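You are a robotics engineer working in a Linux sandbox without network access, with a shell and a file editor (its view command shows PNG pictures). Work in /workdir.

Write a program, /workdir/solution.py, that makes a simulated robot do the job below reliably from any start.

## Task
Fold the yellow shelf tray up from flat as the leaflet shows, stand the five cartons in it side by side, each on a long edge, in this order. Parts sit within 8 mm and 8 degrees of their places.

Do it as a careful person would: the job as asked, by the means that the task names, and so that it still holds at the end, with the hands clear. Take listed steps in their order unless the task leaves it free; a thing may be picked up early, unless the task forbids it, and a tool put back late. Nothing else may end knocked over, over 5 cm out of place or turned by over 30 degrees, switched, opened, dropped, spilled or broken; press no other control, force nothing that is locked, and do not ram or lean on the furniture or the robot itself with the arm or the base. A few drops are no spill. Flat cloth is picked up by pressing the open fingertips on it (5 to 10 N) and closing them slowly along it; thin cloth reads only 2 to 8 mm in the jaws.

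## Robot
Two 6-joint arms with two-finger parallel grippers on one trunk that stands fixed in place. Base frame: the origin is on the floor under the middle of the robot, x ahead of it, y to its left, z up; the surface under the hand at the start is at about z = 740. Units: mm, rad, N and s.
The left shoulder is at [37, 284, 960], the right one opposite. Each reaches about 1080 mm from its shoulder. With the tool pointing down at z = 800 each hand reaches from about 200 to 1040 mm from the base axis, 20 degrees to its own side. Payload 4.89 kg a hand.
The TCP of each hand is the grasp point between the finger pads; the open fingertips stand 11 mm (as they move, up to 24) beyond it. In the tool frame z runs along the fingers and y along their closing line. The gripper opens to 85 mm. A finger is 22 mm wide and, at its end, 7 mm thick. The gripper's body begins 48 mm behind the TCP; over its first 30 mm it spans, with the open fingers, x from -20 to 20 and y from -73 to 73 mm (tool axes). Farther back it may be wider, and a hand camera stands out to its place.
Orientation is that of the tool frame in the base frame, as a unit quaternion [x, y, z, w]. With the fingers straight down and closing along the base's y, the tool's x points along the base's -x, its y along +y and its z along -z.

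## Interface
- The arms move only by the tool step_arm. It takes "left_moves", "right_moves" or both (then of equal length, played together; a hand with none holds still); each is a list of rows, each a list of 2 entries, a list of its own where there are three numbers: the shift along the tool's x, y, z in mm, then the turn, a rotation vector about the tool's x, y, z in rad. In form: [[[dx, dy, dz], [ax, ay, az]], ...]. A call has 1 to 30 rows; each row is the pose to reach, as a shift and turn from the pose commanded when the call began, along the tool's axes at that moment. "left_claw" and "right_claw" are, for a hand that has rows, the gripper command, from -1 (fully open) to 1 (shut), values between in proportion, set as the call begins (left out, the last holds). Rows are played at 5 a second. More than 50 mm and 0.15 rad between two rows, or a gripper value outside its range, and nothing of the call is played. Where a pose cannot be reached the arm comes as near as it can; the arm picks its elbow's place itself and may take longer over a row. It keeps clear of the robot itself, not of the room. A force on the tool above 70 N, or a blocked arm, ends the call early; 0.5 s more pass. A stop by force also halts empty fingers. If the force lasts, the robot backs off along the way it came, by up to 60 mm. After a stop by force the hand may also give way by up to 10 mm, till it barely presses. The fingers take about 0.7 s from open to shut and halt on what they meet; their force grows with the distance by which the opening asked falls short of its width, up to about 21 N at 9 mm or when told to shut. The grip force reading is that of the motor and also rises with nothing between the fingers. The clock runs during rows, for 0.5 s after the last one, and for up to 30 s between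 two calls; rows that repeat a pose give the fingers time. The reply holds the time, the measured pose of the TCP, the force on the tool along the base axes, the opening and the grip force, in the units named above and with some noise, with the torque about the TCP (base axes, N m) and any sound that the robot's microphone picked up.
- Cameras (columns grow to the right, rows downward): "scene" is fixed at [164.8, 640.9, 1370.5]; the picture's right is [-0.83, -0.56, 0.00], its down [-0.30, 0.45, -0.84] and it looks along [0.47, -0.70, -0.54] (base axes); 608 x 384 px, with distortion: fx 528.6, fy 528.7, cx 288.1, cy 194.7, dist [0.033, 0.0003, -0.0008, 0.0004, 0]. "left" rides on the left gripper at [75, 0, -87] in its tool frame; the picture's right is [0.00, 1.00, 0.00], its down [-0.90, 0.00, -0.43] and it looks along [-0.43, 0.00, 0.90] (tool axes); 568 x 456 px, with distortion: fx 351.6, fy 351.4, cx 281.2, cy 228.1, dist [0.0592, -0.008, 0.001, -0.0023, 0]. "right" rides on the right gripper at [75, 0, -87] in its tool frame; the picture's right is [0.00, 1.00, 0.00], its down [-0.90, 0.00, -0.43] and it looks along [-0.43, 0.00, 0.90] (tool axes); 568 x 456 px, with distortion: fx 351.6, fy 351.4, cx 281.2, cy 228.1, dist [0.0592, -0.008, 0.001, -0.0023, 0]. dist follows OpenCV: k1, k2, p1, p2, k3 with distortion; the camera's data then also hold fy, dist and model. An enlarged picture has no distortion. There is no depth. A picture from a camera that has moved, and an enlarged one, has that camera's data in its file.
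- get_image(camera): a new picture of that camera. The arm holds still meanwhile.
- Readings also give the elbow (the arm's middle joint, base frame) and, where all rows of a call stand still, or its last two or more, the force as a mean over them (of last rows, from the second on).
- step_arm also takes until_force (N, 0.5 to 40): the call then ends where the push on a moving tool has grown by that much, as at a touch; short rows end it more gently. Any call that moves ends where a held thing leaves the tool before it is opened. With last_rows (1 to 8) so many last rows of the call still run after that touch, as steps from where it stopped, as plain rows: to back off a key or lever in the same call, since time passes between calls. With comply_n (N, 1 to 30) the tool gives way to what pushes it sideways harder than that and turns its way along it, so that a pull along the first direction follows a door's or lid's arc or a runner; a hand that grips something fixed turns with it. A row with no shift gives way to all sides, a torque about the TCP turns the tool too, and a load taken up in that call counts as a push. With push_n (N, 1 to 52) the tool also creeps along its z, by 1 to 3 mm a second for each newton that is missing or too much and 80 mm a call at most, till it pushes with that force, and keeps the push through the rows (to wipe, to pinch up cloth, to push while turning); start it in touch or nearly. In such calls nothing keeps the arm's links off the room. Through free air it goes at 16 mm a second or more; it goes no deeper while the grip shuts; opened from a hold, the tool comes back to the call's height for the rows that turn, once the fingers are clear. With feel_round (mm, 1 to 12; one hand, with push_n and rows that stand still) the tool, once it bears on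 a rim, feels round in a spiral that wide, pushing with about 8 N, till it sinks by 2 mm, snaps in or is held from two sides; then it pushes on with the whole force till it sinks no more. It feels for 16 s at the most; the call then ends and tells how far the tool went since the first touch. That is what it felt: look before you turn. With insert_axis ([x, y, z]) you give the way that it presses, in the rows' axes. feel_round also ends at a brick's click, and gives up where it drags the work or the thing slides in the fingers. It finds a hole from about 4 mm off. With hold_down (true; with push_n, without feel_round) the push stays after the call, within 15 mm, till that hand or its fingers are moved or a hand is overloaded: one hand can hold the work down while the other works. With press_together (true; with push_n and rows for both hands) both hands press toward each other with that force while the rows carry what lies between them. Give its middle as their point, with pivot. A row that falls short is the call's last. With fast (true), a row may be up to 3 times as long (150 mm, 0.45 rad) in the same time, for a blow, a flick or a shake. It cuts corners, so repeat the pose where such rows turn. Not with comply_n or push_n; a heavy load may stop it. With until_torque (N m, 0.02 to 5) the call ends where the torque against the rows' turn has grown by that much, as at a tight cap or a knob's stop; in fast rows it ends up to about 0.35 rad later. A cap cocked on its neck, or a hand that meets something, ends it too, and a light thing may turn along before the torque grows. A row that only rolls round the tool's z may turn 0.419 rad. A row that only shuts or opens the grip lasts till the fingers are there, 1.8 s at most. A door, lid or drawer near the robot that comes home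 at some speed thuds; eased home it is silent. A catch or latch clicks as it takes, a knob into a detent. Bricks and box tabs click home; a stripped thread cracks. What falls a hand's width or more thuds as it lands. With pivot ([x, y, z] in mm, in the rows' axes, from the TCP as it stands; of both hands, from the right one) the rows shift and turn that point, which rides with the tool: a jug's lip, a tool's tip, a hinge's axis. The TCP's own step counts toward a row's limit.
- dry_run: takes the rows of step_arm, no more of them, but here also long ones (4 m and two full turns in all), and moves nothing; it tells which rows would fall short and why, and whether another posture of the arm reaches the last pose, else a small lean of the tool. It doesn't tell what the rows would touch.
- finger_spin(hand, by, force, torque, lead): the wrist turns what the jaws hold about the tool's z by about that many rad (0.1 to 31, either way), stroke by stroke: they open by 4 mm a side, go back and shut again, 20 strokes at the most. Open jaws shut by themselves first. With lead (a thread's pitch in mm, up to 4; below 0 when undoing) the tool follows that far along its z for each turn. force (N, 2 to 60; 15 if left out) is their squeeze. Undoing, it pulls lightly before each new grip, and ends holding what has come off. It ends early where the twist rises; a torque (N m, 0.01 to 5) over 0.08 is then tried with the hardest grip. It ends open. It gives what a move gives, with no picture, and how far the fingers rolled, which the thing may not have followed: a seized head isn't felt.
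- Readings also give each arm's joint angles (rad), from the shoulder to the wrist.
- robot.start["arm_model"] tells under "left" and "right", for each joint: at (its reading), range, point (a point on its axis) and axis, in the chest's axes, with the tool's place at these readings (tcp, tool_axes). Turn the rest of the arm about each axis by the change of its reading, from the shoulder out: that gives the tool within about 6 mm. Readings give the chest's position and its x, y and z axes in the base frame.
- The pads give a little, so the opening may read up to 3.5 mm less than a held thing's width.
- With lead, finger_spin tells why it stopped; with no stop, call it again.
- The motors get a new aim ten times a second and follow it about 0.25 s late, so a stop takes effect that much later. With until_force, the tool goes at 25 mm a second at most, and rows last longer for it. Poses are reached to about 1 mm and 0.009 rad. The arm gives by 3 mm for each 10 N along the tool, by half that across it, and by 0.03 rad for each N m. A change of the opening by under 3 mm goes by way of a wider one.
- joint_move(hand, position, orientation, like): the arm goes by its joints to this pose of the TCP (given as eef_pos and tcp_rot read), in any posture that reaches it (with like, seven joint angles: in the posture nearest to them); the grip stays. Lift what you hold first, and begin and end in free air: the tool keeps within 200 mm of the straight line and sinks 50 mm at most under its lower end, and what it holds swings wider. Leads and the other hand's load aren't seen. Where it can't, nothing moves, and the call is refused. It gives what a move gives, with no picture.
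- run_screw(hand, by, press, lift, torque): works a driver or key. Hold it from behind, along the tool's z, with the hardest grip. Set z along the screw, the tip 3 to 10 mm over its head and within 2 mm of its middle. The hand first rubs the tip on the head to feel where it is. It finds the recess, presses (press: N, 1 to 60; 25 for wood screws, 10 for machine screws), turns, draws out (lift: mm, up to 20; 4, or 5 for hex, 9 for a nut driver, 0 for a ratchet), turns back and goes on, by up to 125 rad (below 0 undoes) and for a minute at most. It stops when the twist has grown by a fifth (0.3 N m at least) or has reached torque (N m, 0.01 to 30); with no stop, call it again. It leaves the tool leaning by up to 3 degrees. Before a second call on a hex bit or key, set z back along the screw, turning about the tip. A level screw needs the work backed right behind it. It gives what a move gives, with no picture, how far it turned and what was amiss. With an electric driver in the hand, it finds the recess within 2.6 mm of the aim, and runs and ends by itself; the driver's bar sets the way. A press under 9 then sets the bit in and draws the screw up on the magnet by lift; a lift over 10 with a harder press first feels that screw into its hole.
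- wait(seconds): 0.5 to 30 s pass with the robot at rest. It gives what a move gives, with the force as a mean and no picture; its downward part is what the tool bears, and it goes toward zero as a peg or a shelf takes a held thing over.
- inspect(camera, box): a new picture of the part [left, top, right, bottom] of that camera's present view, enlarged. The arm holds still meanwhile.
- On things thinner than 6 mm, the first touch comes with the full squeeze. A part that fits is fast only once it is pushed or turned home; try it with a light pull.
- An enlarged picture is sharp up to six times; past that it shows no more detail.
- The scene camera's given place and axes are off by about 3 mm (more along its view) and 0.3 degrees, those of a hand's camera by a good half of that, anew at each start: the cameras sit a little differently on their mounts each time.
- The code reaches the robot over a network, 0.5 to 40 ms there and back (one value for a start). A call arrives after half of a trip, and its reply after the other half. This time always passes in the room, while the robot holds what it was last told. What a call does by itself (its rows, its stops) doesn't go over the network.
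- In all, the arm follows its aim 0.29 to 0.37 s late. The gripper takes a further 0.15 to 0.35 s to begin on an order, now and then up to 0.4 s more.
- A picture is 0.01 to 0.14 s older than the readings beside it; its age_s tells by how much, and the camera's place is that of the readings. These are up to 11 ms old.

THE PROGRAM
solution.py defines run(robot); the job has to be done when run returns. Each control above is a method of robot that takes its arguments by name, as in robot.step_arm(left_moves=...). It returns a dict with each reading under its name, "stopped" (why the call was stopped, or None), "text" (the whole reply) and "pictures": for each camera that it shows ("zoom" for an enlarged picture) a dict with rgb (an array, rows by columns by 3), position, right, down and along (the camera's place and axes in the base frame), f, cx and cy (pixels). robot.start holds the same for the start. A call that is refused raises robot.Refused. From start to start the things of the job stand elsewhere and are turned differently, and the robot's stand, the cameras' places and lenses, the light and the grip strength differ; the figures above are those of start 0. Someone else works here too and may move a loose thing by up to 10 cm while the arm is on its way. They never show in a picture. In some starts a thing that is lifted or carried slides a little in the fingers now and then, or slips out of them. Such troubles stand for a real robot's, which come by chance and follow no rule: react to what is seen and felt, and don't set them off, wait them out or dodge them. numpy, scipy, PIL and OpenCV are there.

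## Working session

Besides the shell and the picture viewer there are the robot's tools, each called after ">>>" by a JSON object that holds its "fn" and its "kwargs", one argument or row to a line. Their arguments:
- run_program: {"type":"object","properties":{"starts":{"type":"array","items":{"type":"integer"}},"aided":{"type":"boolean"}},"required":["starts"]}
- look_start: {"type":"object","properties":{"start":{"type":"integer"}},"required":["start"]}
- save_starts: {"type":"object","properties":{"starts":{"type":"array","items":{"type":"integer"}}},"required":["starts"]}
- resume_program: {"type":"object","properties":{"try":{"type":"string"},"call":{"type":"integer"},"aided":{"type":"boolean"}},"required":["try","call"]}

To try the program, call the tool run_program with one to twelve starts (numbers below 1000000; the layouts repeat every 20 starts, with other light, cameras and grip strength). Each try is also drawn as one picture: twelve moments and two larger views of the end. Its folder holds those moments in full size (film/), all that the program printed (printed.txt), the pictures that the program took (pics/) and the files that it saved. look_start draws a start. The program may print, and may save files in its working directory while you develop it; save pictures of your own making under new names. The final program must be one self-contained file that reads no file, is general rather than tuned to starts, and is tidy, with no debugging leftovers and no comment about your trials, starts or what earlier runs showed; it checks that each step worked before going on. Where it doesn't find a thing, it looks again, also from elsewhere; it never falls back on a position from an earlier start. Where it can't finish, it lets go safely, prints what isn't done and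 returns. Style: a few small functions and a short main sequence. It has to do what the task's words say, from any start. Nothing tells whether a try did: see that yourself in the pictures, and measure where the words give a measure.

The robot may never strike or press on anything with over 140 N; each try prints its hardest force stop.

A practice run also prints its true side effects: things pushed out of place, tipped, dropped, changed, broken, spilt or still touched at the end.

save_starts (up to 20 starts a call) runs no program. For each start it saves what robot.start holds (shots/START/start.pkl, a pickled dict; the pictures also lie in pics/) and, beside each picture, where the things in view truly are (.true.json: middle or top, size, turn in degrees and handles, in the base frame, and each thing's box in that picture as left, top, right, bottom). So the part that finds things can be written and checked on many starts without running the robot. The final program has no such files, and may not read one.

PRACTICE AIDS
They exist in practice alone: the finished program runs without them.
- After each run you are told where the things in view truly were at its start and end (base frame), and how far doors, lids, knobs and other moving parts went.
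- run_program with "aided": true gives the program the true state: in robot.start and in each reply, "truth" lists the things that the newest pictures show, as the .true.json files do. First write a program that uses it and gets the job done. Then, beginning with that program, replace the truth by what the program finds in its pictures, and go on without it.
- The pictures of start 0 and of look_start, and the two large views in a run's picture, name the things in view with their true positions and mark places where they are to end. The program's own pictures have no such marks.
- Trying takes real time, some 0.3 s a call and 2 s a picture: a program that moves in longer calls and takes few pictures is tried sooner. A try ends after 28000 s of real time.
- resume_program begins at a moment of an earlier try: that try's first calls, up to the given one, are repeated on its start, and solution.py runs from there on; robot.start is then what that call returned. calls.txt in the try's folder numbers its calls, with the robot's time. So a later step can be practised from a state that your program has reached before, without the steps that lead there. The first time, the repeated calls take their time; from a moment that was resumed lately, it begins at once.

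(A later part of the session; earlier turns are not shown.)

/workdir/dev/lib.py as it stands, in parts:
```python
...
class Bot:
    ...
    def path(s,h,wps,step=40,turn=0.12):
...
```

```bash
cd /workdir && sed -n 420,800p solution.py
```

```text
def survey(arms, tray):
    """Look over the table from high up, from one place after another till the tray is found."""
    views = []
    for x in (490, 620, 390):
        for end in SIGNS:
            arms.hover(end, on_table(x, 220 * end, 180), 450)
        views = [arms.view(end) for end in SIGNS if not arms.holding[end]] + views
        leaflet = find_leaflet(views)
        tray.place = spot_tray(views, leaflet) if leaflet else None
        if tray.place is not None:
            return leaflet
    raise Trouble("the tray and its leaflet were not found")


def find_tray(arms, tray):
    """Measure the tray from straight above; where it is not found there, search the table."""
    for _ in range(5):
        end = 1 if tray.place[1] > 0 else -1
        end = -end if arms.holding[end] else end
        arms.park(-end)
        arms.hover(end, tray.pose, 260, facing=90)
        view, expected, shape = arms.view(end), tray.place, (dict(tray.walls), dict(tray.ends))
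        fit_tray(view, tray, tray.loose_walls, tray.loose_ends)
        moved = np.any(np.abs(tray.place - expected) > (12, 12, 6))
        if not moved:
            fit_rims(view, tray)
            if misfit(view, tray) < (0.15 if tray.cartons else 0.05):
                return view
        if not moved or misfit(view, tray) > 0.2:
            tray.walls, tray.ends = shape
            survey(arms, tray)
    raise Trouble("the tray does not look as it should")


def check_tray(view, tray):
    """Make sure that the tray has not been moved since it was measured."""
    seen = copy.copy(tray)
    fit_tray(view, seen)
    gain = (cover(view, seen) - cover(view, tray)) / (cv2.countNonZero(silhouettes(view, tray)[0]) + 50000)
    if gain > 0.12 and np.any(np.abs(seen.place - tray.place) > (10, 10, 5)):
        raise Trouble("the tray is not where it was")


def carton_match(view, poses, gap):
    """How well the band, the line of print and the edges of a carton's top at each pose fit the picture."""
    def look(xs, ys):
        points = np.array([(x, y, 0, 1) for x in xs for y in ys])
        return np.moveaxis(view.sample(view.layers, (points @ np.swapaxes(poses, 1, 2))[..., :3]), 2, 0)

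    def mean_seen(values, *looks):
        seen = np.prod([layers[3] for layers in looks], axis=0) > 0.99
        return np.maximum(np.sum(seen * values, axis=1), 0) / np.maximum(seen.sum(axis=1), 15)

    band, rest = (look([LONG / 2 - BAND + way * gap], np.linspace(-8, 8, 5)) for way in SIGNS)
    match = (band[0] * np.clip(band[2] - rest[2], 0, 1)).mean(axis=1) ** 0.5
    middle, left, right = (look(np.r_[-90:-52:2, -7:78:2], [y]) for y in (0, -7, 7))
    ridge = np.clip(middle[2] / (np.maximum(left[2], right[2]) + 0.01) - 1, -0.3, 0.4)
    match *= mean_seen(ridge, middle, left, right) * mean_seen(left[1] + right[1], left, right)
    for side in SIGNS:
        inner, outer = (look(range(-96, 97, 3), [side * (THICK / 2 - way * gap)]) for way in SIGNS)
        match *= 0.3 + mean_seen(np.abs(inner[2] - outer[2]) ** 0.5, inner, outer)
    return match


def refine_carton(view, pose, reach, gap):
    """Fit the place of an upright carton within reach of a pose; gives the pose and how well it matches."""
    moved = lambda x, y, yaw: pose @ shift(x, y) @ turn("z", yaw)
    grid = np.array(list(itertools.product(np.linspace(-reach, reach, 15), repeat=3))) * (1, 1, 0.5)
    coarse = carton_match(view, np.array([moved(*values) for values in grid]), 2 * gap)
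    values = climb(lambda v: carton_match(view, moved(*v)[None], gap)[0], grid[coarse.argmax()],
                   (gap, gap, gap / 2), (2, 1, 0.5, 0.2))
    return moved(*values), coarse.max()


def stack_stands(view, tray):
    """Whether the top of each carton in the tray shows where it should."""
    for slot in map(tray.slot, range(tray.cartons)):
        top, match = refine_carton(view, slot, 9, 1.2)
        if match < MATCH or norm(top[:2, 3] - slot[:2, 3]) > 7.5:
            return False
    return True


def cartons_in(view, home):
    """The poses of the cartons that stand in a comb near home."""
    grid = plan_grid(COMB_TOP)
    near = norm(grid[..., :2] - home[:2, 3], axis=2) < 330
    warm, dark = np.moveaxis(view.sample(view.layers, grid)[..., :2], 2, 0)
    bands = grid[near & (cv2.erode(warm, np.ones((3, 3))) > 0.5) & (cv2.dilate(dark, np.ones((13, 13))) > 0.5)]
    bands, poses, found = bands[:30000], [], []
    for yaw in range(126, 236, 2) if len(bands) else ():
        spine = np.outer(np.linspace(-180, -14, 9), (cos(yaw), sin(yaw), 0))
        _, dark, _, seen = view.sample(view.layers, bands[:, None] + spine).sum(axis=1).T
        likely = bands[dark > np.maximum(0.7 * seen, 3)]
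        poses += [shift(*band) @ turn("z", yaw) @ shift((BAND - LONG) / 2) for band in likely]
    poses = np.reshape(poses, (-1, 4, 4))
    match = np.concatenate([carton_match(view, poses[i:i + 5000], 2.5) for i in range(0, len(poses), 5000)] + [[]])
    while len(poses) and match.max() > MATCH / 2:
        pose, quality = refine_carton(view, poses[match.argmax()], 6, 1.2)
        if quality > MATCH:
            found.append(pose)
        offsets = apply(inv(poses[match.argmax()]), poses[:, :3, 3])
        apart = (np.abs(offsets[:, 1]) > 38) | (np.abs(offsets[:, 0]) > LONG)
        poses, match = poses[apart], match[apart]
    return found


def find_cartons(arms, tray):
    """The cartons that still stand in each hand's comb, sought from one place after another."""
    found, homes = {end: [] for end in SIGNS}, dict(arms.home)
    for ahead, aside in ((0, 0), (-110, 0), (-210, 0), (130, 0), (0, 130), (-170, 130), (0, -110)):
        for end in SIGNS:
            centre, part = (arms.home[end], 0.25) if found[end] else (homes[end], 1)
            arms.hover(end, shift(part * ahead, part * aside * end) @ centre, 370)
            seen = [pose for pose in cartons_in(arms.view(end), centre) if norm(pose[:2, 3] - tray.place[:2]) > 100]
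            if seen and len(seen) >= len(found[end]):
                found[end], arms.home[end] = seen, on_table(*np.mean(seen, axis=0)[:2, 3], 180)
        if len(found[1]) + len(found[-1]) + tray.cartons >= 5:
            break
    return found


# ---------------------------------------------------------------- finding room

def hand_balls(jaws, *stations):
    """Balls (u, v, z, radius) that cover a hand at each of these poses."""
    finger = [(jaws / 2 + 3, finger_reach(jaws) - 10, 12), (jaws / 2 + 12, -18, 18), (43 + jaws / 7, -62, 20)]
    hand = np.array([(0, s * y, h, r) for s in SIGNS for y, h, r in finger]
                    + [(0, 0, -110, 42), (0, 0, -170, 42), (0, 0, -240, 50), (-40, 0, -101, 19), (80, 0, -99, 20)])
    return np.vstack([np.c_[apply(station, hand[:, :3]), hand[:, 3]] for station in stations])


def floor_hold(end, side=None):
    """Where a hand holds the floor: open, away from the long wall of this side, or else shut, near its end."""
    return tips(56 * end, -28 * side, 0, 90, 85) if side else tips(62 * end, 0, 0, toward(end))


def wall_room(side):
    return np.vstack([hand_balls(0, *[tips(70 * end, 126 * side, 0) for end in SIGNS]),
                      hand_balls(85, *[floor_hold(end, side) for end in SIGNS])])


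def ear_room(end):
    return hand_balls(0, floor_hold(-end), *[behind_ear(end, side, a) for side in SIGNS for a in (-70, -5, 45)])


def end_room(end):
    return np.vstack([hand_balls(0, floor_hold(-end), tips(234 * end, 0, 0, toward(-end))),
                      hand_balls(40, tips(135 * end, 0, 47, 90, 40, 35 * end))])


class Bench:
    """What stands round the tray, and the room that it leaves."""

    def __init__(self):
        self.leaflet, self.combs, self.cartons = None, {}, []
        self.front = None  # the table is known to reach this near

    def look(self, arms, tray):
        self.combs = find_cartons(arms, tray)
        self.cartons = self.combs[1] + self.combs[-1]
        if len(self.cartons) < 5:
            raise Trouble("not all cartons were found")

    def clearance(self, balls, places):
        """For each place (x, y, yaw) of the tray, how far its balls stay from cartons, combs and leaflet."""
        u, v, z, radius = balls.T
        x0, y0, yaw = np.atleast_2d(places).T[:, :, None]
        x, y = x0 + cos(yaw) * u - sin(yaw) * v, y0 + sin(yaw) * u + cos(yaw) * v
        gap = (self.leaflet[0] + self.leaflet[1] * y - x + 0.3 * z) / 1.08
        for carton in self.cartons:
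            dx, dy = x - carton[0, 3], y - carton[1, 3]
            along, across = (np.abs(dx * carton[0, i] + dy * carton[1, i]) for i in (0, 1))
            for length, width, top in ((LONG / 2, THICK / 2, COMB_TOP), (75, PITCH / 2, COMB)):
                beyond = [np.maximum(d, 0) ** 2 for d in (along - length, across - width, z - top)]
                gap = np.minimum(gap, np.sqrt(beyond[0] + beyond[1] + beyond[2]))
        return (gap - radius).min(axis=1)

    def best_place(self, tray, balls):
        """The place to work in: roomy, square to the robot, on the table and with a free way to it."""
        here, outline = tray.place, tray.outline()
        places = np.array([(here[0] + dx, here[1] + dy, 90 + yaw) for dx in range(-120, 121, 10)
                           for dy in range(-160, 161, 10) for yaw in range(-36, 37, 6)])
        u, v, _, margin = np.vstack([outline, balls[balls[:, 2] < 15]]).T  # fingertips need the table too
        front = (places[:, :1] + cos(places[:, 2:]) * u - sin(places[:, 2:]) * v - margin).min(axis=1)
        places = places[(front >= self.front) & (np.abs(skew(places)) < 36)]
        room = np.minimum(self.clearance(balls, places), self.clearance(outline, places) + 10)
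        merit = (np.minimum(room, 40) - 0.04 * norm(places[:, :2] - here[:2], axis=1)
                 - 0.2 * np.abs(places[:, 2] - 90) - 0.5 * np.maximum(stretch(places) - 810, 0))
        lifted = outline + [0, 0, LIFT - 12, 0]
        needed = min(8, self.clearance(lifted, here)[0] - 1)
        for place in places[np.argsort(-merit)]:
            if self.clearance(lifted, np.linspace(here, place, 15)).min() >= needed:
                return place
        raise Trouble("there is no free place for the tray")


def stretch(place):
    """How far a place is from the farther shoulder."""
    return np.hypot(place[..., 0] - 60, np.abs(place[..., 1]) + 420)


def skew(place):
    """How far the tray is turned from square to the line of sight."""
    return place[..., 2] - 90 - np.degrees(np.arctan2(place[..., 1], place[..., 0]))


def carry_tray(arms, tray, place):
    """Move the tray by a long wall that stands."""
    side = 1 if tray.walls[1] > 70 else -1
    end = 1 if tray.place[1] > 0 else -1
    grip = tips(0, 56 * side, 10, toward(end))
    arms.park(-end)
    take_station(arms, tray, end, grip, jaws=40)
    arms.grip(end, 0.5, 6, "tray")
    way = [on_table(*step) @ shift(z=LIFT) @ grip for step in np.linspace(tray.place, place, 5)]
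    tray.place = place
    arms.move(end, way, step=20)
    arms.move(end, [tray.pose @ grip], step=4, until_force=4)
    arms.stay(end, jaws=40)


def make_room(arms, tray, bench, balls):
    """Move the tray if the hands would come too near anything at their next work."""
    room = bench.clearance(balls, tray.place)[0]
    awkward = abs(skew(tray.place)) > 39 or stretch(tray.place) > 850
    if (room < 15 or awkward) and max(tray.walls.values()) > 70:
        place = bench.best_place(tray, balls)
        if bench.clearance(balls, place)[0] > room + 4 or awkward:
            carry_tray(arms, tray, place)
            find_tray(arms, tray)
    if bench.clearance(balls, tray.place)[0] < 3:
        raise Trouble("the hands have no room beside the tray")


# ---------------------------------------------------------------- folding

def take_station(arms, tray, end, station, jaws):
    """Bring a hand down to a pose in the tray's frame, once it sees that the tray is still there."""
    goal = tray.pose @ station
    arms.travel(end, shift(z=70) @ goal, jaws)
    check_tray(arms.view(end), tray)
    arms.move(end, [goal], step=20)


def touch_down(arms, end):
    missed = arms.nudge(end, (0, 0, -14), step=2.5, until_force=2.5)
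    if missed or arms.aim[end][2, 3] - finger_reach(arms.opening(end)) > TABLE + 6:
        raise Trouble(f"the {HAND[end]} hand did not feel the table where it should")


def hold_floor(arms, tray, end, side=None):
    """Press the tray's floor to the table, and keep pressing. Half open fingers would buckle."""
    jaws = 85 if side else 0
    take_station(arms, tray, end, shift(z=8) @ floor_hold(end, side), jaws)
    touch_down(arms, end)
    arms.stay(end, 5, push_n=35, hold_down=True)


def lift_edge(arms, end, outward, force, first, last):
    """Press the shut fingers on a panel's edge and follow an arc, slowly at first, so that friction raises it."""
    push = dict(push_n=force, insert_axis=(-outward @ arms.aim[end][:3, :3]).round(3).tolist())
    arms.stay(end, 6, **push)
    angles = first + (last - first) * np.linspace(0, 1, 18) ** 1.6
    arc = [51.5 * (outward * cos(angle + 3) + (0, 0, sin(angle))) for angle in angles]
    arms.move(end, [shift(*point - arc[0]) @ arms.aim[end] for point in arc[1:]], **push)


def peel(arms, tray, end, edge, outward, facing, first_lift, second_lift):
    """Raise a flat panel till it stays a little open, then take it up again from lower down."""
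    edge, outward = np.array([*edge, 0.0]), np.array([*outward, 0.0])
    take_station(arms, tray, end, tips(*(edge + 19 * outward + (0, 0, 8)), facing), jaws=0)
    touch_down(arms, end)
    ground, outward = arms.aim[end], tray.pose[:3, :3] @ outward
    arms.nudge(end, -8 * outward - (0, 0, 0.8), step=3)
    lift_edge(arms, end, outward, *first_lift)
    arms.call("wait", seconds=3)
    arms.back_off(end, 30 * outward - (0, 0, 8))
    arms.move(end, [shift(*(0, 0, 2) + gap * outward) @ ground for gap in (2, 2, 2, -8)], step=15)
    lift_edge(arms, end, outward, *second_lift)


def crease(arms, end, path, way_back):
    """Bend a panel well past square and hold it there, so that it springs back to square."""
    arms.move(end, path, step=7)
    arms.call("wait", seconds=10)
    arms.move(end, path[::-1][:way_back], step=10)
    arms.nudge(end, (0, 0, 50))


def fold_wall(arms, tray, side, bend):
    end = side if skew(tray.place) <= 0 else -side  # the pairing that keeps the arms apart
    arms.park(end)
    hold_floor(arms, tray, -end, side)
    tray.loose_walls.add(side)
    at = lambda v, z, u=70: tips(u * end, (v + 11) * side, z)
    if tray.walls[side] < 45:
        peel(arms, tray, end, (25 * end, 106.5 * side), (0, side), 90, (13, 0, 36), (9, 12, 48))
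        rise = [at(74, 38, 25), at(65, 38, 25), at(65, 38)]
    else:
        take_station(arms, tray, end, at(96, 24), jaws=0)
        rise = [at(87, 33), at(74, 38), at(65, 38)]
    arms.move(end, [tray.pose @ pose for pose in rise], step=7)
    crease(arms, end, [tray.pose @ at(55 + 39 * cos(a), 39 * sin(a)) for a in np.linspace(76, bend, 7)], 7)
    arms.back_off(-end)
    tray.walls[side] = 90
    tray.ears[1, side] = tray.ears[-1, side] = -21


def behind_ear(end, side, angle):
    """Tool pose on an ear's arc. It leans back so that only the fingertips push: higher up the ear jams."""
    radius, lean = np.interp(angle, (45, 90), (41, 35.5)), np.interp(angle, (-45, -5), (0, 15))
    back = np.degrees(np.arctan2(cos(angle + 20) * side, sin(angle + 20) * end))
    return (shift((105.4 + radius * cos(angle)) * end, (55 - radius * sin(angle)) * side, 9)
            @ turn("z", back) @ turn("y", lean) @ turn("z", -back) @ tips(0, 0, 0))


def square_walls(arms, tray, end):
    for side in SIGNS:
        arms.travel(end, tray.pose @ tips(75 * end, 84 * side, 28), jaws=0)
        arms.move(end, [tray.pose @ tips(75 * end, 64 * side, 28)], step=2, until_force=3)
        arms.move(end, [tray.pose @ tips(75 * end, 76 * side, z) for z in (28, 70)])
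        tray.walls[side] = 90


def fold_ears(arms, tray, end, bends):
    arms.park(end)
    hold_floor(arms, tray, -end)
    for side, bend in bends.items():
        start = 10 if tray.ears[end, side] > 60 else -70
        take_station(arms, tray, end, behind_ear(end, side, start), jaws=0)
        crease(arms, end, [tray.pose @ behind_ear(end, side, a) for a in np.linspace(start, bend, 12)], 6)
        tray.ears[end, side] = 90
    square_walls(arms, tray, end)
    arms.back_off(-end)


def behind_end(tray, end, places):
    """Tool poses with the edge of the shut fingertips at each (u, z), outside the end wall."""
    return [tray.pose @ tips((u + 11) * end, 0, max(z, 3), toward(-end)) for u, z in places]


def raise_end(arms, tray, end):
    """Swing the whole flap up round its first crease, and bend it till it no longer hangs outward.

    The finger has to rise with the flap: friction on a level push holds the outer wall down."""
    outer, inner = tray.ends[end]
    out, up = (52 * part(outer) + 55 * part(outer + inner) for part in (cos, sin))
    if out > 80 and up < 25:
        peel(arms, tray, end, (214.5 * end, 0), (end, 0), toward(-end), (8, 0, 52), (6, 12, 34))
        radius, start = 97, 26
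    else:
        arms.travel(end, tray.pose @ tips(232 * end, 0, 4, toward(-end)), jaws=0)
        radius, start = np.hypot(out, up) - 6, np.degrees(np.arctan2(up, out))
    if outer + inner < 90:
        arc = [(107.7 + radius * cos(a), radius * sin(a) - 22) for a in np.linspace(start, 82, 8)]
        arms.move(end, behind_end(tray, end, arc + [(115, 73), (104, 72), (92, 65)]), step=6)
        arms.call("wait", seconds=3)
        arms.move(end, behind_end(tray, end, [(112, 66), (200, 64), (200, 3)]), step=12)


def crease_ridge(arms, tray, end):
    """Stand the outer wall up and wipe over its top, lest the inner crease alone take all the bend."""
    arc = [(107.7 + 52 * cos(a), 52 * sin(a) - 12) for a in np.linspace(12, 82, 11)]
    arms.move(end, behind_end(tray, end, arc + [(110, 50), (109, 58)]), step=7)
    arms.move(end, behind_end(tray, end, [(102, 58), (97, 49)]), step=3)
    arms.call("wait", seconds=5)
    arms.move(end, behind_end(tray, end, [(112, 62)]) + [tray.pose @ tips(121 * end, 0, 62)], step=6)
    arms.aim[end] = arms.measured(end)


def straddle(frame, end, u, z, jaws, lean=0):
    """Tool pose with the jaws closing along u and the tip of the outer pad at (u, z)."""
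    return frame @ tips((u - jaws / 2 * cos(lean)) * end, 0, z + jaws / 2 * sin(lean), 90, jaws, lean * end)


def roll_inner_wall(arms, tray, end):
    """One finger stands the outer wall up while the other turns the inner wall down."""
    swing = [straddle(tray.pose, end, 113 + 46.5 * cos(a), 62 - 46.5 * sin(a), 40, a) for a in range(0, 36, 7)]
    upright = [straddle(tray.pose, end, 110, 37, 40, a) for a in range(35, -1, -7)]
    arms.move(end, swing[:1], jaws=40, step=8)
```

```bash
cd /workdir && sed -n 800,1131p solution.py
```

```text
    arms.move(end, swing[:1], jaws=40, step=8)
    arms.move(end, swing[1:] + upright + [straddle(tray.pose, end, 110, 24, 40)], step=7)


def lock_end(arms, tray, end):
    """Pinch the double wall shut, easing its tabs over the floor, then stroke it down till both click home."""
    at = lambda z, jaws=6: straddle(tray.pose, end, 109.2, z, jaws)
    for jaws, z in ((30, 20), (21, 9), (13, 7)):
        arms.move(end, [at(z, jaws)] * 2, jaws=jaws, step=4)
    arms.move(end, [at(7), at(7), at(7), at(14)], jaws=0, step=2)
    if arms.opening(end) < 4.5:
        raise Trouble("the end wall is not between the fingers")
    for _ in range(4):
        if arms.clicks - tray.tabs[-end] < 2:
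            arms.stay(end, 2, jaws=15)
            arms.move(end, [at(28)], step=8)
            arms.stay(end, 2, jaws=3)
            arms.move(end, [at(12)], step=2, until_force=25)
    arms.stay(end, 3, jaws=22)
    arms.back_off(end, (0, 0, 60))


def fold_end(arms, tray, end):
    arms.park(end)
    hold_floor(arms, tray, -end)
    if min(tray.walls.values()) < 84:
        square_walls(arms, tray, end)
    tray.loose_ends.add(end)
    if tray.ends[end][0] < 72:
        raise_end(arms, tray, end)
        crease_ridge(arms, tray, end)
        roll_inner_wall(arms, tray, end)
    else:
        arms.travel(end, straddle(tray.pose, end, 112, 24, 40), jaws=40)
    lock_end(arms, tray, end)
    tray.ends[end] = [90, 180]
    arms.back_off(-end)


# ---------------------------------------------------------------- loading

GRIP = tips(10, 0, -GRIP_DEPTH, 0, THICK)  # the tool in the carton's frame; the camera just sees the band


class Held:
    """A carton in the hand, whose print shows how it has slid since it was gripped."""

    def __init__(self, view):
        self.origin = refine_carton(view, view.tool @ inv(GRIP), 5, 0.4)[0]
        x, y, _ = apply(GRIP @ inv(view.tool) @ self.origin, (50, 0, 0))  # its best seen part; the pads set its yaw
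        self.gripped = self.pose = inv(GRIP) @ shift(x - 50, y)
        self.prints = {blur: self.top_print(view, self.pose, blur) for blur in (4, 1)}

    @staticmethod
    def top_print(view, pose, blur):
        x, y = np.meshgrid(np.arange(-35, 92, 0.5), np.arange(-8, 8.1, 0.5))
        patch = np.log(view.sample(view.rgb, apply(view.tool @ pose, np.dstack([x, y, 0 * x])))[..., 0] + 0.1)
        patch = np.tanh(8 * (cv2.GaussianBlur(patch, (0, 0), blur) - cv2.GaussianBlur(patch, (0, 0), 4 + 2 * blur)))
        return patch / norm(patch)

    def update(self, view):
        """Find the carton's pose in the tool's frame anew."""
        slid = lambda v: self.gripped @ shift(40 + v[0], v[1] / 4, v[2]) @ turn("y", v[3]) @ shift(-40)
        unlike = lambda v, blur: -np.sum(self.top_print(view, slid(v), blur) * self.prints[blur])
        guesses = itertools.product(range(-15, 16, 3), [0], range(-18, 10, 3), range(-15, 16, 3))
        values = min(guesses, key=lambda v: unlike(v, 4))
        for blur in self.prints:
            options = dict(initial_simplex=values + blur * np.eye(5, 4), xatol=0.02)
            values = minimize(unlike, values, (blur,), "Nelder-Mead", options=options).x
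        if unlike(values, 1) > -0.5:
            raise Trouble("the carton hangs askew in the hand")
        self.pose = slid(values)


def pick_carton(arms, end, carton):
    arms.travel(end, shift(z=GRIP_DEPTH + 20) @ carton @ GRIP, jaws=42)
    carton, match = refine_carton(arms.view(end), carton, 9, 0.7)
    if match < MATCH:
        raise Trouble("the carton is not where it was")
    arms.move(end, [shift(z=GRIP_DEPTH + 6) @ carton @ GRIP])
    if not arms.move(end, [carton @ GRIP], step=5, until_force=5):
        raise Trouble("a finger met the carton's top")
    arms.grip(end, THICK - 4, THICK + 3, "carton")
    arms.carton = Held(arms.view(end))
    arms.nudge(end, (0, 0, 35), step=12)


def sight(arms, tray, end):
    """Hold the carton beside the tray, and measure both in one picture."""
    arms.travel(end, tray.pose @ shift(30, 125, CLEAR + TALL) @ inv(arms.carton.pose))
    view, bare = arms.view(end), copy.copy(tray)
    arms.carton.update(view)
    for carton in [view.tool @ arms.carton.pose] + [tray.slot(number) for number in range(tray.cartons)]:
        view.free &= ~view.draw(carton, box_faces(2.5))
    bare.cartons = 0
    fit_tray(view, bare)
    if misfit(view, bare) > 0.08 or np.any(np.abs(bare.place - tray.place) > (12, 12, 5)):
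        raise Trouble("the tray is not where it was")
    tray.place = bare.place


def over_slot(tray, carton, along, aside, rise):
    """Tool pose with the held carton so far off its slot.

    Beside others it leans away to leave room for the finger, but so little that it rights itself."""
    lean, foot = 7 if 0 < tray.cartons < 4 else 0, shift(0, THICK / 2, -TALL)
    return tray.slot(tray.cartons) @ shift(along, aside, rise) @ foot @ turn("x", -lean) @ inv(carton.pose @ foot)


def lower_carton(arms, tray, end, along):
    """Lower the carton into the tray; False if it lands on the rim.

    The last one has no room to lean: it finds its gap by sliding first, and stops above the floor."""
    carton, last = arms.carton, tray.cartons == 4
    at = lambda aside, rise: over_slot(tray, carton, along, aside, rise)
    if not arms.move(end, [at(10, RIM + 12)], step=5, until_force=4):
        raise Trouble("the carton met its neighbour")
    carton.update(arms.view(end))
    rise = finger_reach(THICK) - carton.pose[2, 3] + 3 if last else 2
    if last:
        arms.move(end, [at(10, RIM + 6), at(-5, RIM + 6), at(-4, RIM + 6)], step=3)
    arms.move(end, [at(-4 if last else 10, rise)], step=4, until_force=4)
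    carton.update(arms.view(end))
    feet = apply(arms.measured(end) @ carton.pose, [(s * LONG / 2, 0, -TALL) for s in SIGNS])
    if feet[:, 2].max() < TABLE + FLOOR + rise + 8:
        return True
    arms.nudge(end, (0, 0, 12), step=6)
    return False


def stand_carton(arms, tray, end):
    """Lower the carton beside the others, slide its foot up to them and let it settle."""
    sight(arms, tray, end)
    offsets = sorted((0, 2.5, -2.5, 5, -5), key=lambda along: abs(along - tray.offset[end]))
    arms.move(end, [over_slot(tray, arms.carton, offsets[0], 10, CLEAR)], step=20)
    try:
        tray.offset[end] = next((along for along in offsets if lower_carton(arms, tray, end, along)), None)
        if tray.offset[end] is None:
            tray.offset[end] = 0
            raise Trouble("the carton did not go down into the tray")
        for way in (-14, 2.5) if tray.cartons < 4 else ():
            arms.nudge(end, way * tray.pose[:3, 1], step=3)
        arms.stay(end, 5, jaws=THICK + 4)
    finally:
        tray.cartons += not arms.holding[end]  # one that slips from here falls into the tray
    arms.move(end, [arms.aim[end] @ shift(z=-height) for height in (25, 50)], step=8)


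def straighten(arms, tray):
    """Lift the newest carton by its upper edge, should it lean on the near wall, and push it up to the others."""
    end, foot, arc = 1 if tray.place[1] > 0 else -1, (tray.cartons - 1) * THICK - INSIDE, []
    for lean in np.linspace(65, 0, 14):
        v, z = foot + THICK * cos(lean) + TALL * sin(lean) + 12, TALL * cos(lean) - np.interp(lean, (45, 65), (18, 36))
        arc.append(tips(0, v, z if v > INSIDE + 16 else max(z, RIM + 4)))
    low = 42 if tray.cartons < 4 else RIM + 4
    arc += [tips(0, v + gap, z) for gap, z in ((12, z), (12, low), (-2, low))]
    arms.park(-end)
    take_station(arms, tray, end, arc[0], jaws=0)
    arms.move(end, [tray.pose @ pose for pose in arc[1:]], step=4, until_force=6)
    arms.nudge(end, 8 * tray.pose[:3, 1])


def set_down(arms, end, goal):
    """Lower the held carton till it stands, and let it go."""
    arms.travel(end, shift(z=40) @ goal)
    arms.move(end, [shift(z=-15) @ goal], step=3, until_force=3)
    arms.stay(end, jaws=THICK + 12)


def find_fallen(arms, tray, end, comb, half):
    """The middle (u, v) of a carton that lies on this comb or leans on its edge."""
    arms.hover(end, comb, 370, facing=90)
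    view, grid = arms.view(end), plan_grid(COMB + 15)
    free = view.free & ~cv2.dilate(np.bitwise_or(*silhouettes(view, tray)), np.ones((15, 15)))
    for patch in patches(view.sample(free * view.for_carton, grid) > 0, grid, 10000):
        points = apply(inv(comb), np.insert(patch, 2, 0, axis=1))
        u, v, _ = (points.min(axis=0) + points.max(axis=0)) / 2
        if abs(u) < half + 38 and abs(v) < 70:
            return u, v


def raise_fallen(arms, tray, end, comb, half, u, v):
    """Push a carton till it tips over the comb's edge, take its raised edge and stand it across the comb."""
    side = -np.sign(u if abs(u) > half - 5 else (inv(comb) @ tray.pose)[0, 3])
    at = lambda back, z=COMB + 7.5: straddle(comb @ shift(y=v), side, back - half, z, 55, 50)
    start = max(u * side + half + TALL / 2 + 16, 60)
    arms.travel(end, at(start, CLEAR), jaws=55)
    if not arms.move(end, [at(start)], step=5, until_force=4):
        raise Trouble("the hand has no room beside the fallen carton")
    arms.move(end, [at(back) for back in (44, 50, 50, 50, 20)], step=5, until_force=6)
    arms.grip(end, THICK - 4, THICK + 10, "carton")
    stand = on_table(*comb[:2, 3], 145 if heading(comb) > 90 else 215) @ shift(z=COMB + TALL)
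    goal = stand @ tips(0, 0, -GRIP_DEPTH, 0, THICK)
    set_down(arms, end, goal)
    arms.move(end, [goal], step=3, until_force=3)
    arms.grip(end, THICK - 4, THICK + 3, "carton")  # a deeper grip sets it upright
    set_down(arms, end, goal)
    arms.park(end)
    view = arms.view(end)
    return max((refine_carton(view, stand @ turn("z", yaw), 20, 1.5) for yaw in (0, 180)), key=lambda fit: fit[1])[0]


def next_carton(arms, tray, bench):
    """A hand and the carton for it to pick; one that has toppled comes last, and is stood up first."""
    for end, cartons in find_cartons(arms, tray).items():
        if cartons:
            return end, min(cartons, key=lambda carton: norm(carton[:2, 3] - tray.place[:2]))
    for end, cartons in bench.combs.items():
        comb, half = on_table(*np.mean(cartons, axis=0)[:2, 3], heading(cartons[0]) - 90), PITCH * len(cartons) / 2
        fallen = find_fallen(arms, tray, end, comb, half)
        if fallen:
            arms.park(-end)
            return end, raise_fallen(arms, tray, end, comb, half, *fallen)
    raise Trouble("no carton stands in a comb or lies on one")


# ---------------------------------------------------------------- the job

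def look_around(arms, tray, bench):
    bench.leaflet = survey(arms, tray)
    find_tray(arms, tray)
    bench.look(arms, tray)
    edges = apply(tray.pose, tray.outline()[:, :3])
    bench.front = min(edges[:, 0].min(), *(carton[0, 3] - 90 for carton in bench.cartons)) + 15


def next_bend(tray, panel, angle, first, most):
    """How far to bend a panel: a little more each time that it sprang back too far."""
    again = panel in tray.bends and angle > 60
    tray.bends[panel] = min(most, tray.bends[panel] + (92 - angle) / 0.6) if again else first
    return tray.bends[panel]


def raise_wall(arms, tray, bench):
    """Stand up one more long wall, the roomier one first."""
    bench.look(arms, tray)
    side = max(tray.walls_to_do,
               key=lambda side: (side in tray.loose_walls, bench.clearance(wall_room(side), tray.place)[0]))
    if tray.walls[side] < 86:
        make_room(arms, tray, bench, wall_room(side))
        fold_wall(arms, tray, side, next_bend(tray, side, tray.walls[side], 156, 166))
        find_tray(arms, tray)
    if tray.walls[side] < 86:
        raise Trouble("the long wall has sprung back")
    tray.walls_to_do.remove(side)


def turn_ears(arms, tray, bench, end):
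    bench.look(arms, tray)
    make_room(arms, tray, bench, ear_room(end))
    ears = {side: tray.ears[end, side] for side in SIGNS}
    fold_ears(arms, tray, end, {side: next_bend(tray, (end, side), angle, 134, 150) for side, angle in ears.items()
                                if angle < 78 or (end, side) not in tray.bends})
    find_tray(arms, tray)
    if min(tray.ears[end, side] for side in SIGNS) < 78 or min(tray.walls.values()) < 84:
        raise Trouble("an ear or its wall has sprung back")


def close_end(arms, tray, bench):
    """Fold and lock one more end wall, the roomier one first."""
    bench.look(arms, tray)
    end = max((end for end in SIGNS if not tray.tabs[end]),
              key=lambda end: (end in tray.loose_ends, bench.clearance(end_room(end), tray.place)[0]))
    make_room(arms, tray, bench, end_room(end))
    fold_end(arms, tray, end)
    find_tray(arms, tray)
    if arms.clicks == tray.tabs[-end] or tray.ends[end][0] < 72:
        raise Trouble("the end wall has not locked")
    tray.tabs[end], tray.ends[end] = arms.clicks - tray.tabs[-end], [90, 180]
    tray.loose_ends.clear()
    if all(tray.tabs.values()):
        tray.walls, tray.loose_walls = {side: 90 for side in SIGNS}, set()


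def load_carton(arms, tray, bench, standing):
    """Stand one more carton in the tray."""
    if tray.cartons == standing:
        if not any(arms.holding.values()):
            pick_carton(arms, *next_carton(arms, tray, bench))
        end = 1 if arms.holding[1] else -1
        arms.park(-end)
        stand_carton(arms, tray, end)
    else:
        straighten(arms, tray)
    if not stack_stands(find_tray(arms, tray), tray):
        raise Trouble("the cartons do not stand side by side in the tray")


def withdraw(arms, keep_carton=False):
    """Put down what the hands hold and raise them, the higher one first."""
    for end in sorted(SIGNS, key=lambda end: -arms.aim[end][2, 3]):
        if arms.holding[end] == "tray":
            arms.nudge(end, (0, 0, -LIFT), step=5, until_force=2)
        if arms.holding[end] == "carton" and not keep_carton:
            set_down(arms, end, arms.carton.origin @ inv(arms.carton.pose))
        if arms.holding[end] != "carton" and 1 < arms.opening(end) < 30:
            arms.stay(end, jaws=arms.opening(end) + 8, slack=40)
        arms.back_off(end)
        arms.park(end)


def persist(arms, tray, bench, step, *arguments):
    """Do a step; after a trouble raise the hands, look at the tray again and try anew."""
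    for attempt in range(6):
        try:
            if attempt:
                withdraw(arms, keep_carton=attempt < 3)
            if attempt and tray.place is not None:
                find_tray(arms, tray)
            step(arms, tray, bench, *arguments)
            return True
        except Trouble as trouble:
            print(f"Trouble: {trouble}.")
    return False


STEPS = {"finding the things": (look_around,),
         "the first long wall": (raise_wall,), "the second long wall": (raise_wall,),
         "the left ears": (turn_ears, 1), "the right ears": (turn_ears, -1),
         "the first end wall": (close_end,), "the second end wall": (close_end,),
         **{f"carton {number + 1}": (load_carton, number) for number in range(5)}}


def run(robot):
    arms, tray, bench, to_do = Arms(robot), Tray(), Bench(), list(STEPS)
    while to_do and persist(arms, tray, bench, *STEPS[to_do[0]]):
        to_do.pop(0)
    try:
        withdraw(arms)
    except Trouble as trouble:
        to_do.append(f"clearing the hands ({trouble})")
    print(f"Not done: {', '.join(to_do)}." if to_do else "The tray is folded and holds the five cartons.")
```

View /workdir/runs/072_start221/film.png

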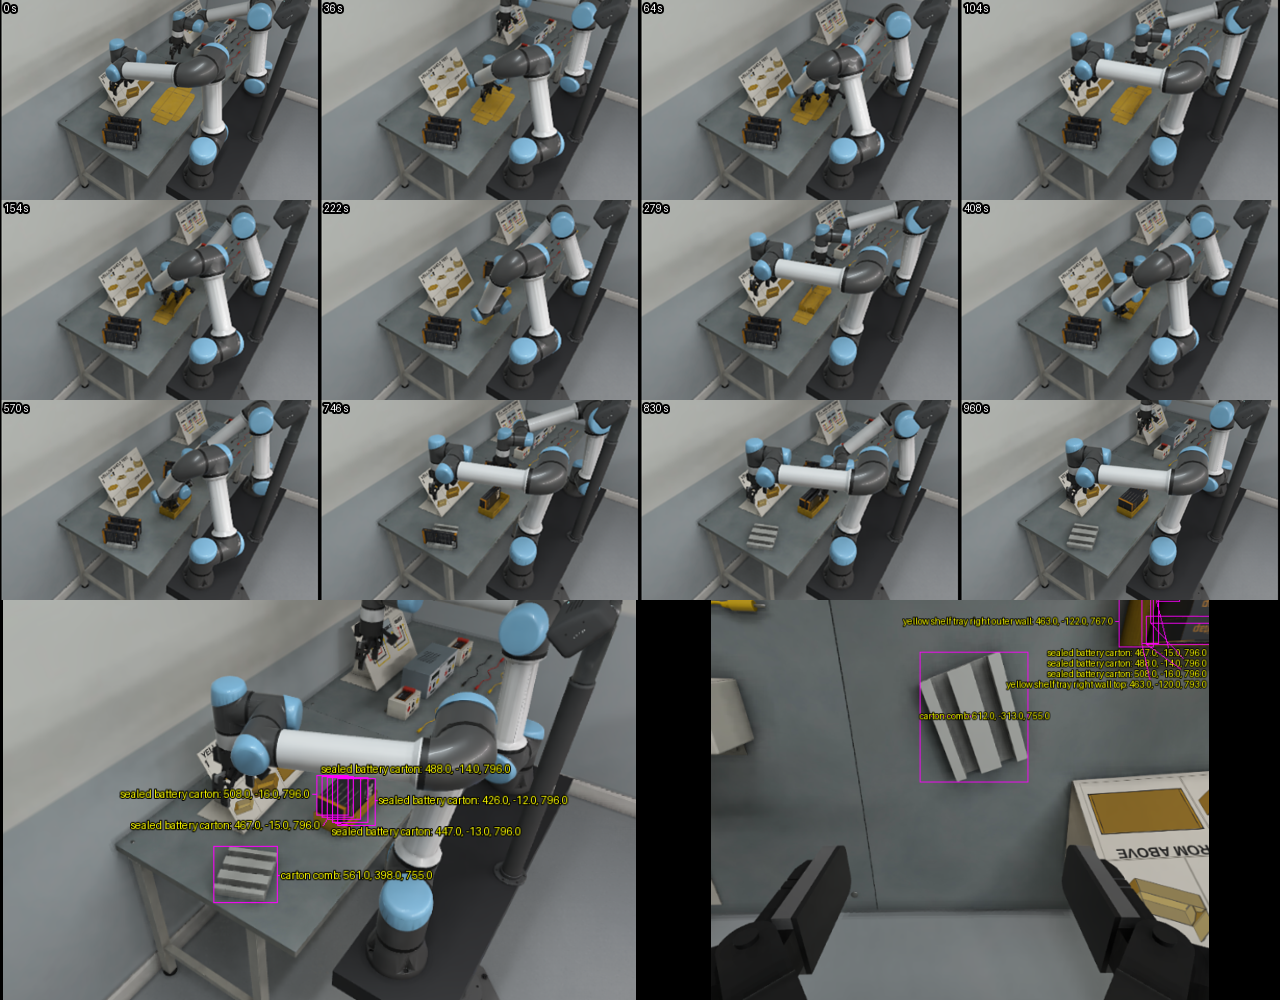

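```bash
cd /workdir && python3 - <<'E'
import glob,os
from PIL import Image, ImageDraw
ims=[]
for s in range(212,224):
    fs=sorted(glob.glob(f'runs/072_start{s}/pics/*.png'))
    im=Image.open(fs[-1]).convert('RGB').crop((114,40,454,340)).resize((400,353))
    ImageDraw.Draw(im).text((4,4),f'{s} {os.path.basename(fs[-1])}',fill=(255,0,0))
    ims.append(im)
M=Image.new('RGB',(1600,353*3))
for i,im in enumerate(ims): M.paste(im,((i%4)*400,(i//4)*353))
M.save('dev/m072_ends.png')
E
ls runs/072_start214/pics | grep png | tail -70 | tr '\n' ' '; echo; wc -l runs/072_start214/calls.txt; grep -n -i "left the tool\|thud" runs/072_start214/calls.txt | head
```

```text
746_right.png 749_left.png 752_right.png 755_left.png 758_right.png 761_left.png 772_left.png 775_left.png 777_right.png 780_left.png 784_right.png 787_left.png 790_right.png 793_left.png 796_right.png 799_left.png 802_right.png 805_left.png 808_right.png 811_left.png 814_right.png 817_left.png 828_left.png 832_left.png 834_right.png 837_left.png 840_right.png 843_left.png 846_right.png 849_left.png 852_right.png 855_left.png 858_right.png 861_left.png 864_right.png 867_left.png 870_right.png 873_left.png 884_left.png 888_left.png 890_right.png 893_left.png 896_right.png 899_left.png 902_right.png 905_left.png 908_right.png 911_left.png 914_right.png 917_left.png 920_right.png 923_left.png 926_right.png 929_left.png 940_left.png 943_left.png 946_right.png 949_left.png 952_right.png 955_left.png 958_right.png 961_left.png 964_right.png 967_left.png 970_right.png 973_left.png 976_right.png 979_left.png 982_right.png 985_left.png 
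932 runs/072_start214/calls.txt
```

View /workdir/dev/m072_ends.png

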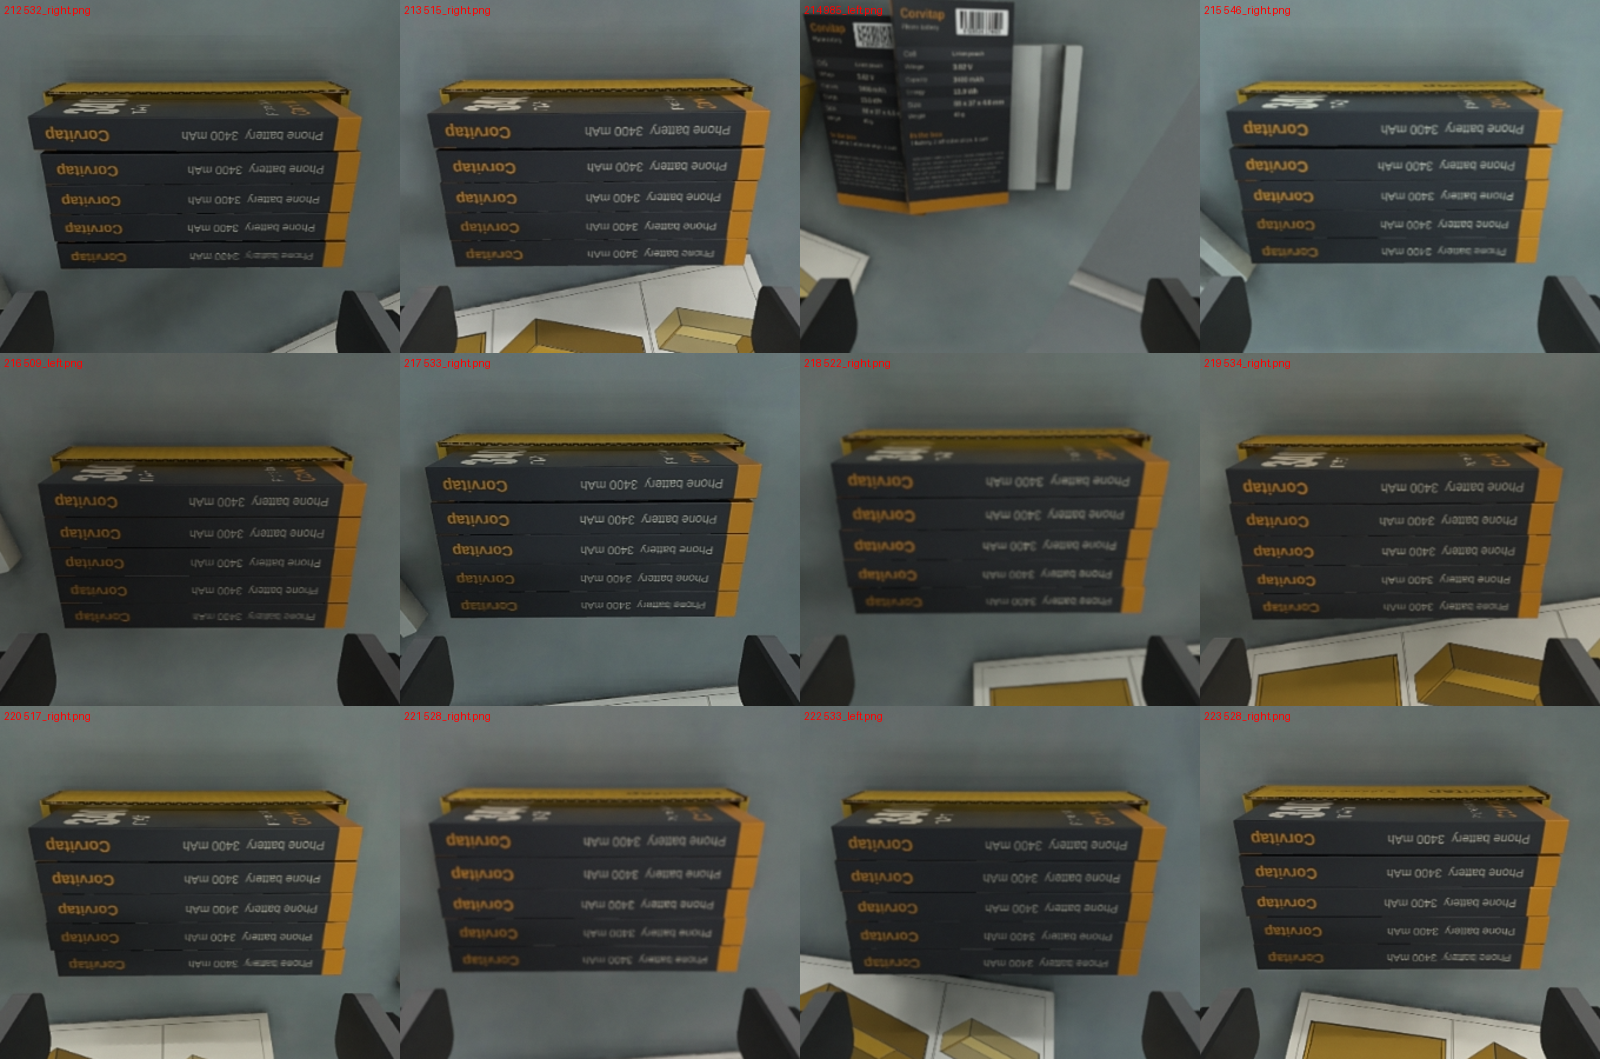

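```bash
cd /workdir && sed -n 1,3p runs/072_start214/calls.txt | cut -c1-250; awk 'NR>=375 && NR<=480' runs/072_start214/calls.txt | cut -c1-170
```

```text
1 2.5 s step_arm
2 4.5 s step_arm
3 5.5 s wait
375 723.9 s step_arm
376 725.0 s wait
377 725.0 s get_image
378 727.8 s step_arm
379 728.9 s wait
380 728.9 s get_image
381 730.3 s step_arm
382 732.0 s step_arm
383 733.8 s step_arm
384 734.9 s wait
385 734.9 s get_image
386 736.5 s step_arm
387 737.5 s step_arm
388 738.7 s step_arm
389 739.4 s step_arm
390 740.8 s step_arm
391 742.0 s step_arm
392 743.4 s step_arm
393 745.0 s step_arm
394 747.5 s step_arm
395 748.7 s wait
396 748.7 s get_image
397 751.8 s step_arm
398 752.9 s wait
399 752.9 s get_image
400 754.7 s wait
401 754.7 s get_image
402 756.5 s step_arm
403 757.6 s wait
404 757.6 s get_image
405 759.1 s step_arm
406 760.2 s wait
407 760.3 s get_image
408 762.0 s step_arm
409 763.1 s wait
410 763.1 s get_image
411 764.7 s step_arm
412 765.9 s wait
413 765.9 s get_image
414 767.9 s step_arm
415 769.0 s wait
416 769.0 s get_image
417 771.0 s step_arm
418 772.1 s wait
419 772.1 s get_image
420 774.0 s step_arm
421 775.0 s wait
422 775.0 s get_image
423 776.9 s step_arm
424 778.0 s wait
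425 778.0 s get_image
426 779.9 s step_arm
427 781.0 s wait
428 781.0 s get_image
429 782.8 s step_arm
430 783.9 s wait
431 783.9 s get_image
432 786.0 s step_arm
433 787.1 s wait
434 787.1 s get_image
435 789.7 s step_arm
436 790.8 s wait
437 790.8 s get_image
438 793.7 s step_arm
439 794.8 s wait
440 794.8 s get_image
441 796.1 s step_arm
442 797.9 s step_arm
443 799.9 s step_arm
444 801.0 s wait
445 801.0 s get_image
446 802.6 s step_arm
447 804.4 s step_arm
448 805.6 s step_arm
449 809.6 s step_arm
450 810.7 s wait
451 810.7 s get_image
452 815.7 s step_arm
453 819.1 s step_arm
454 820.2 s wait
455 820.2 s get_image
456 826.7 s step_arm
457 827.8 s wait
458 827.8 s get_image
459 831.5 s step_arm
460 832.3 s step_arm
461 834.2 s step_arm
462 836.4 s step_arm
463 839.8 s step_arm
464 840.9 s wait
465 840.9 s get_image
466 844.4 s step_arm
467 845.5 s wait
468 845.5 s get_image
469 846.8 s wait
470 846.8 s get_image
471 849.0 s step_arm
472 850.1 s wait
473 850.1 s get_image
474 851.3 s step_arm
475 852.4 s wait
476 852.4 s get_image
477 854.7 s step_arm
478 855.8 s wait
479 855.8 s get_image
480 857.0 s step_arm
```

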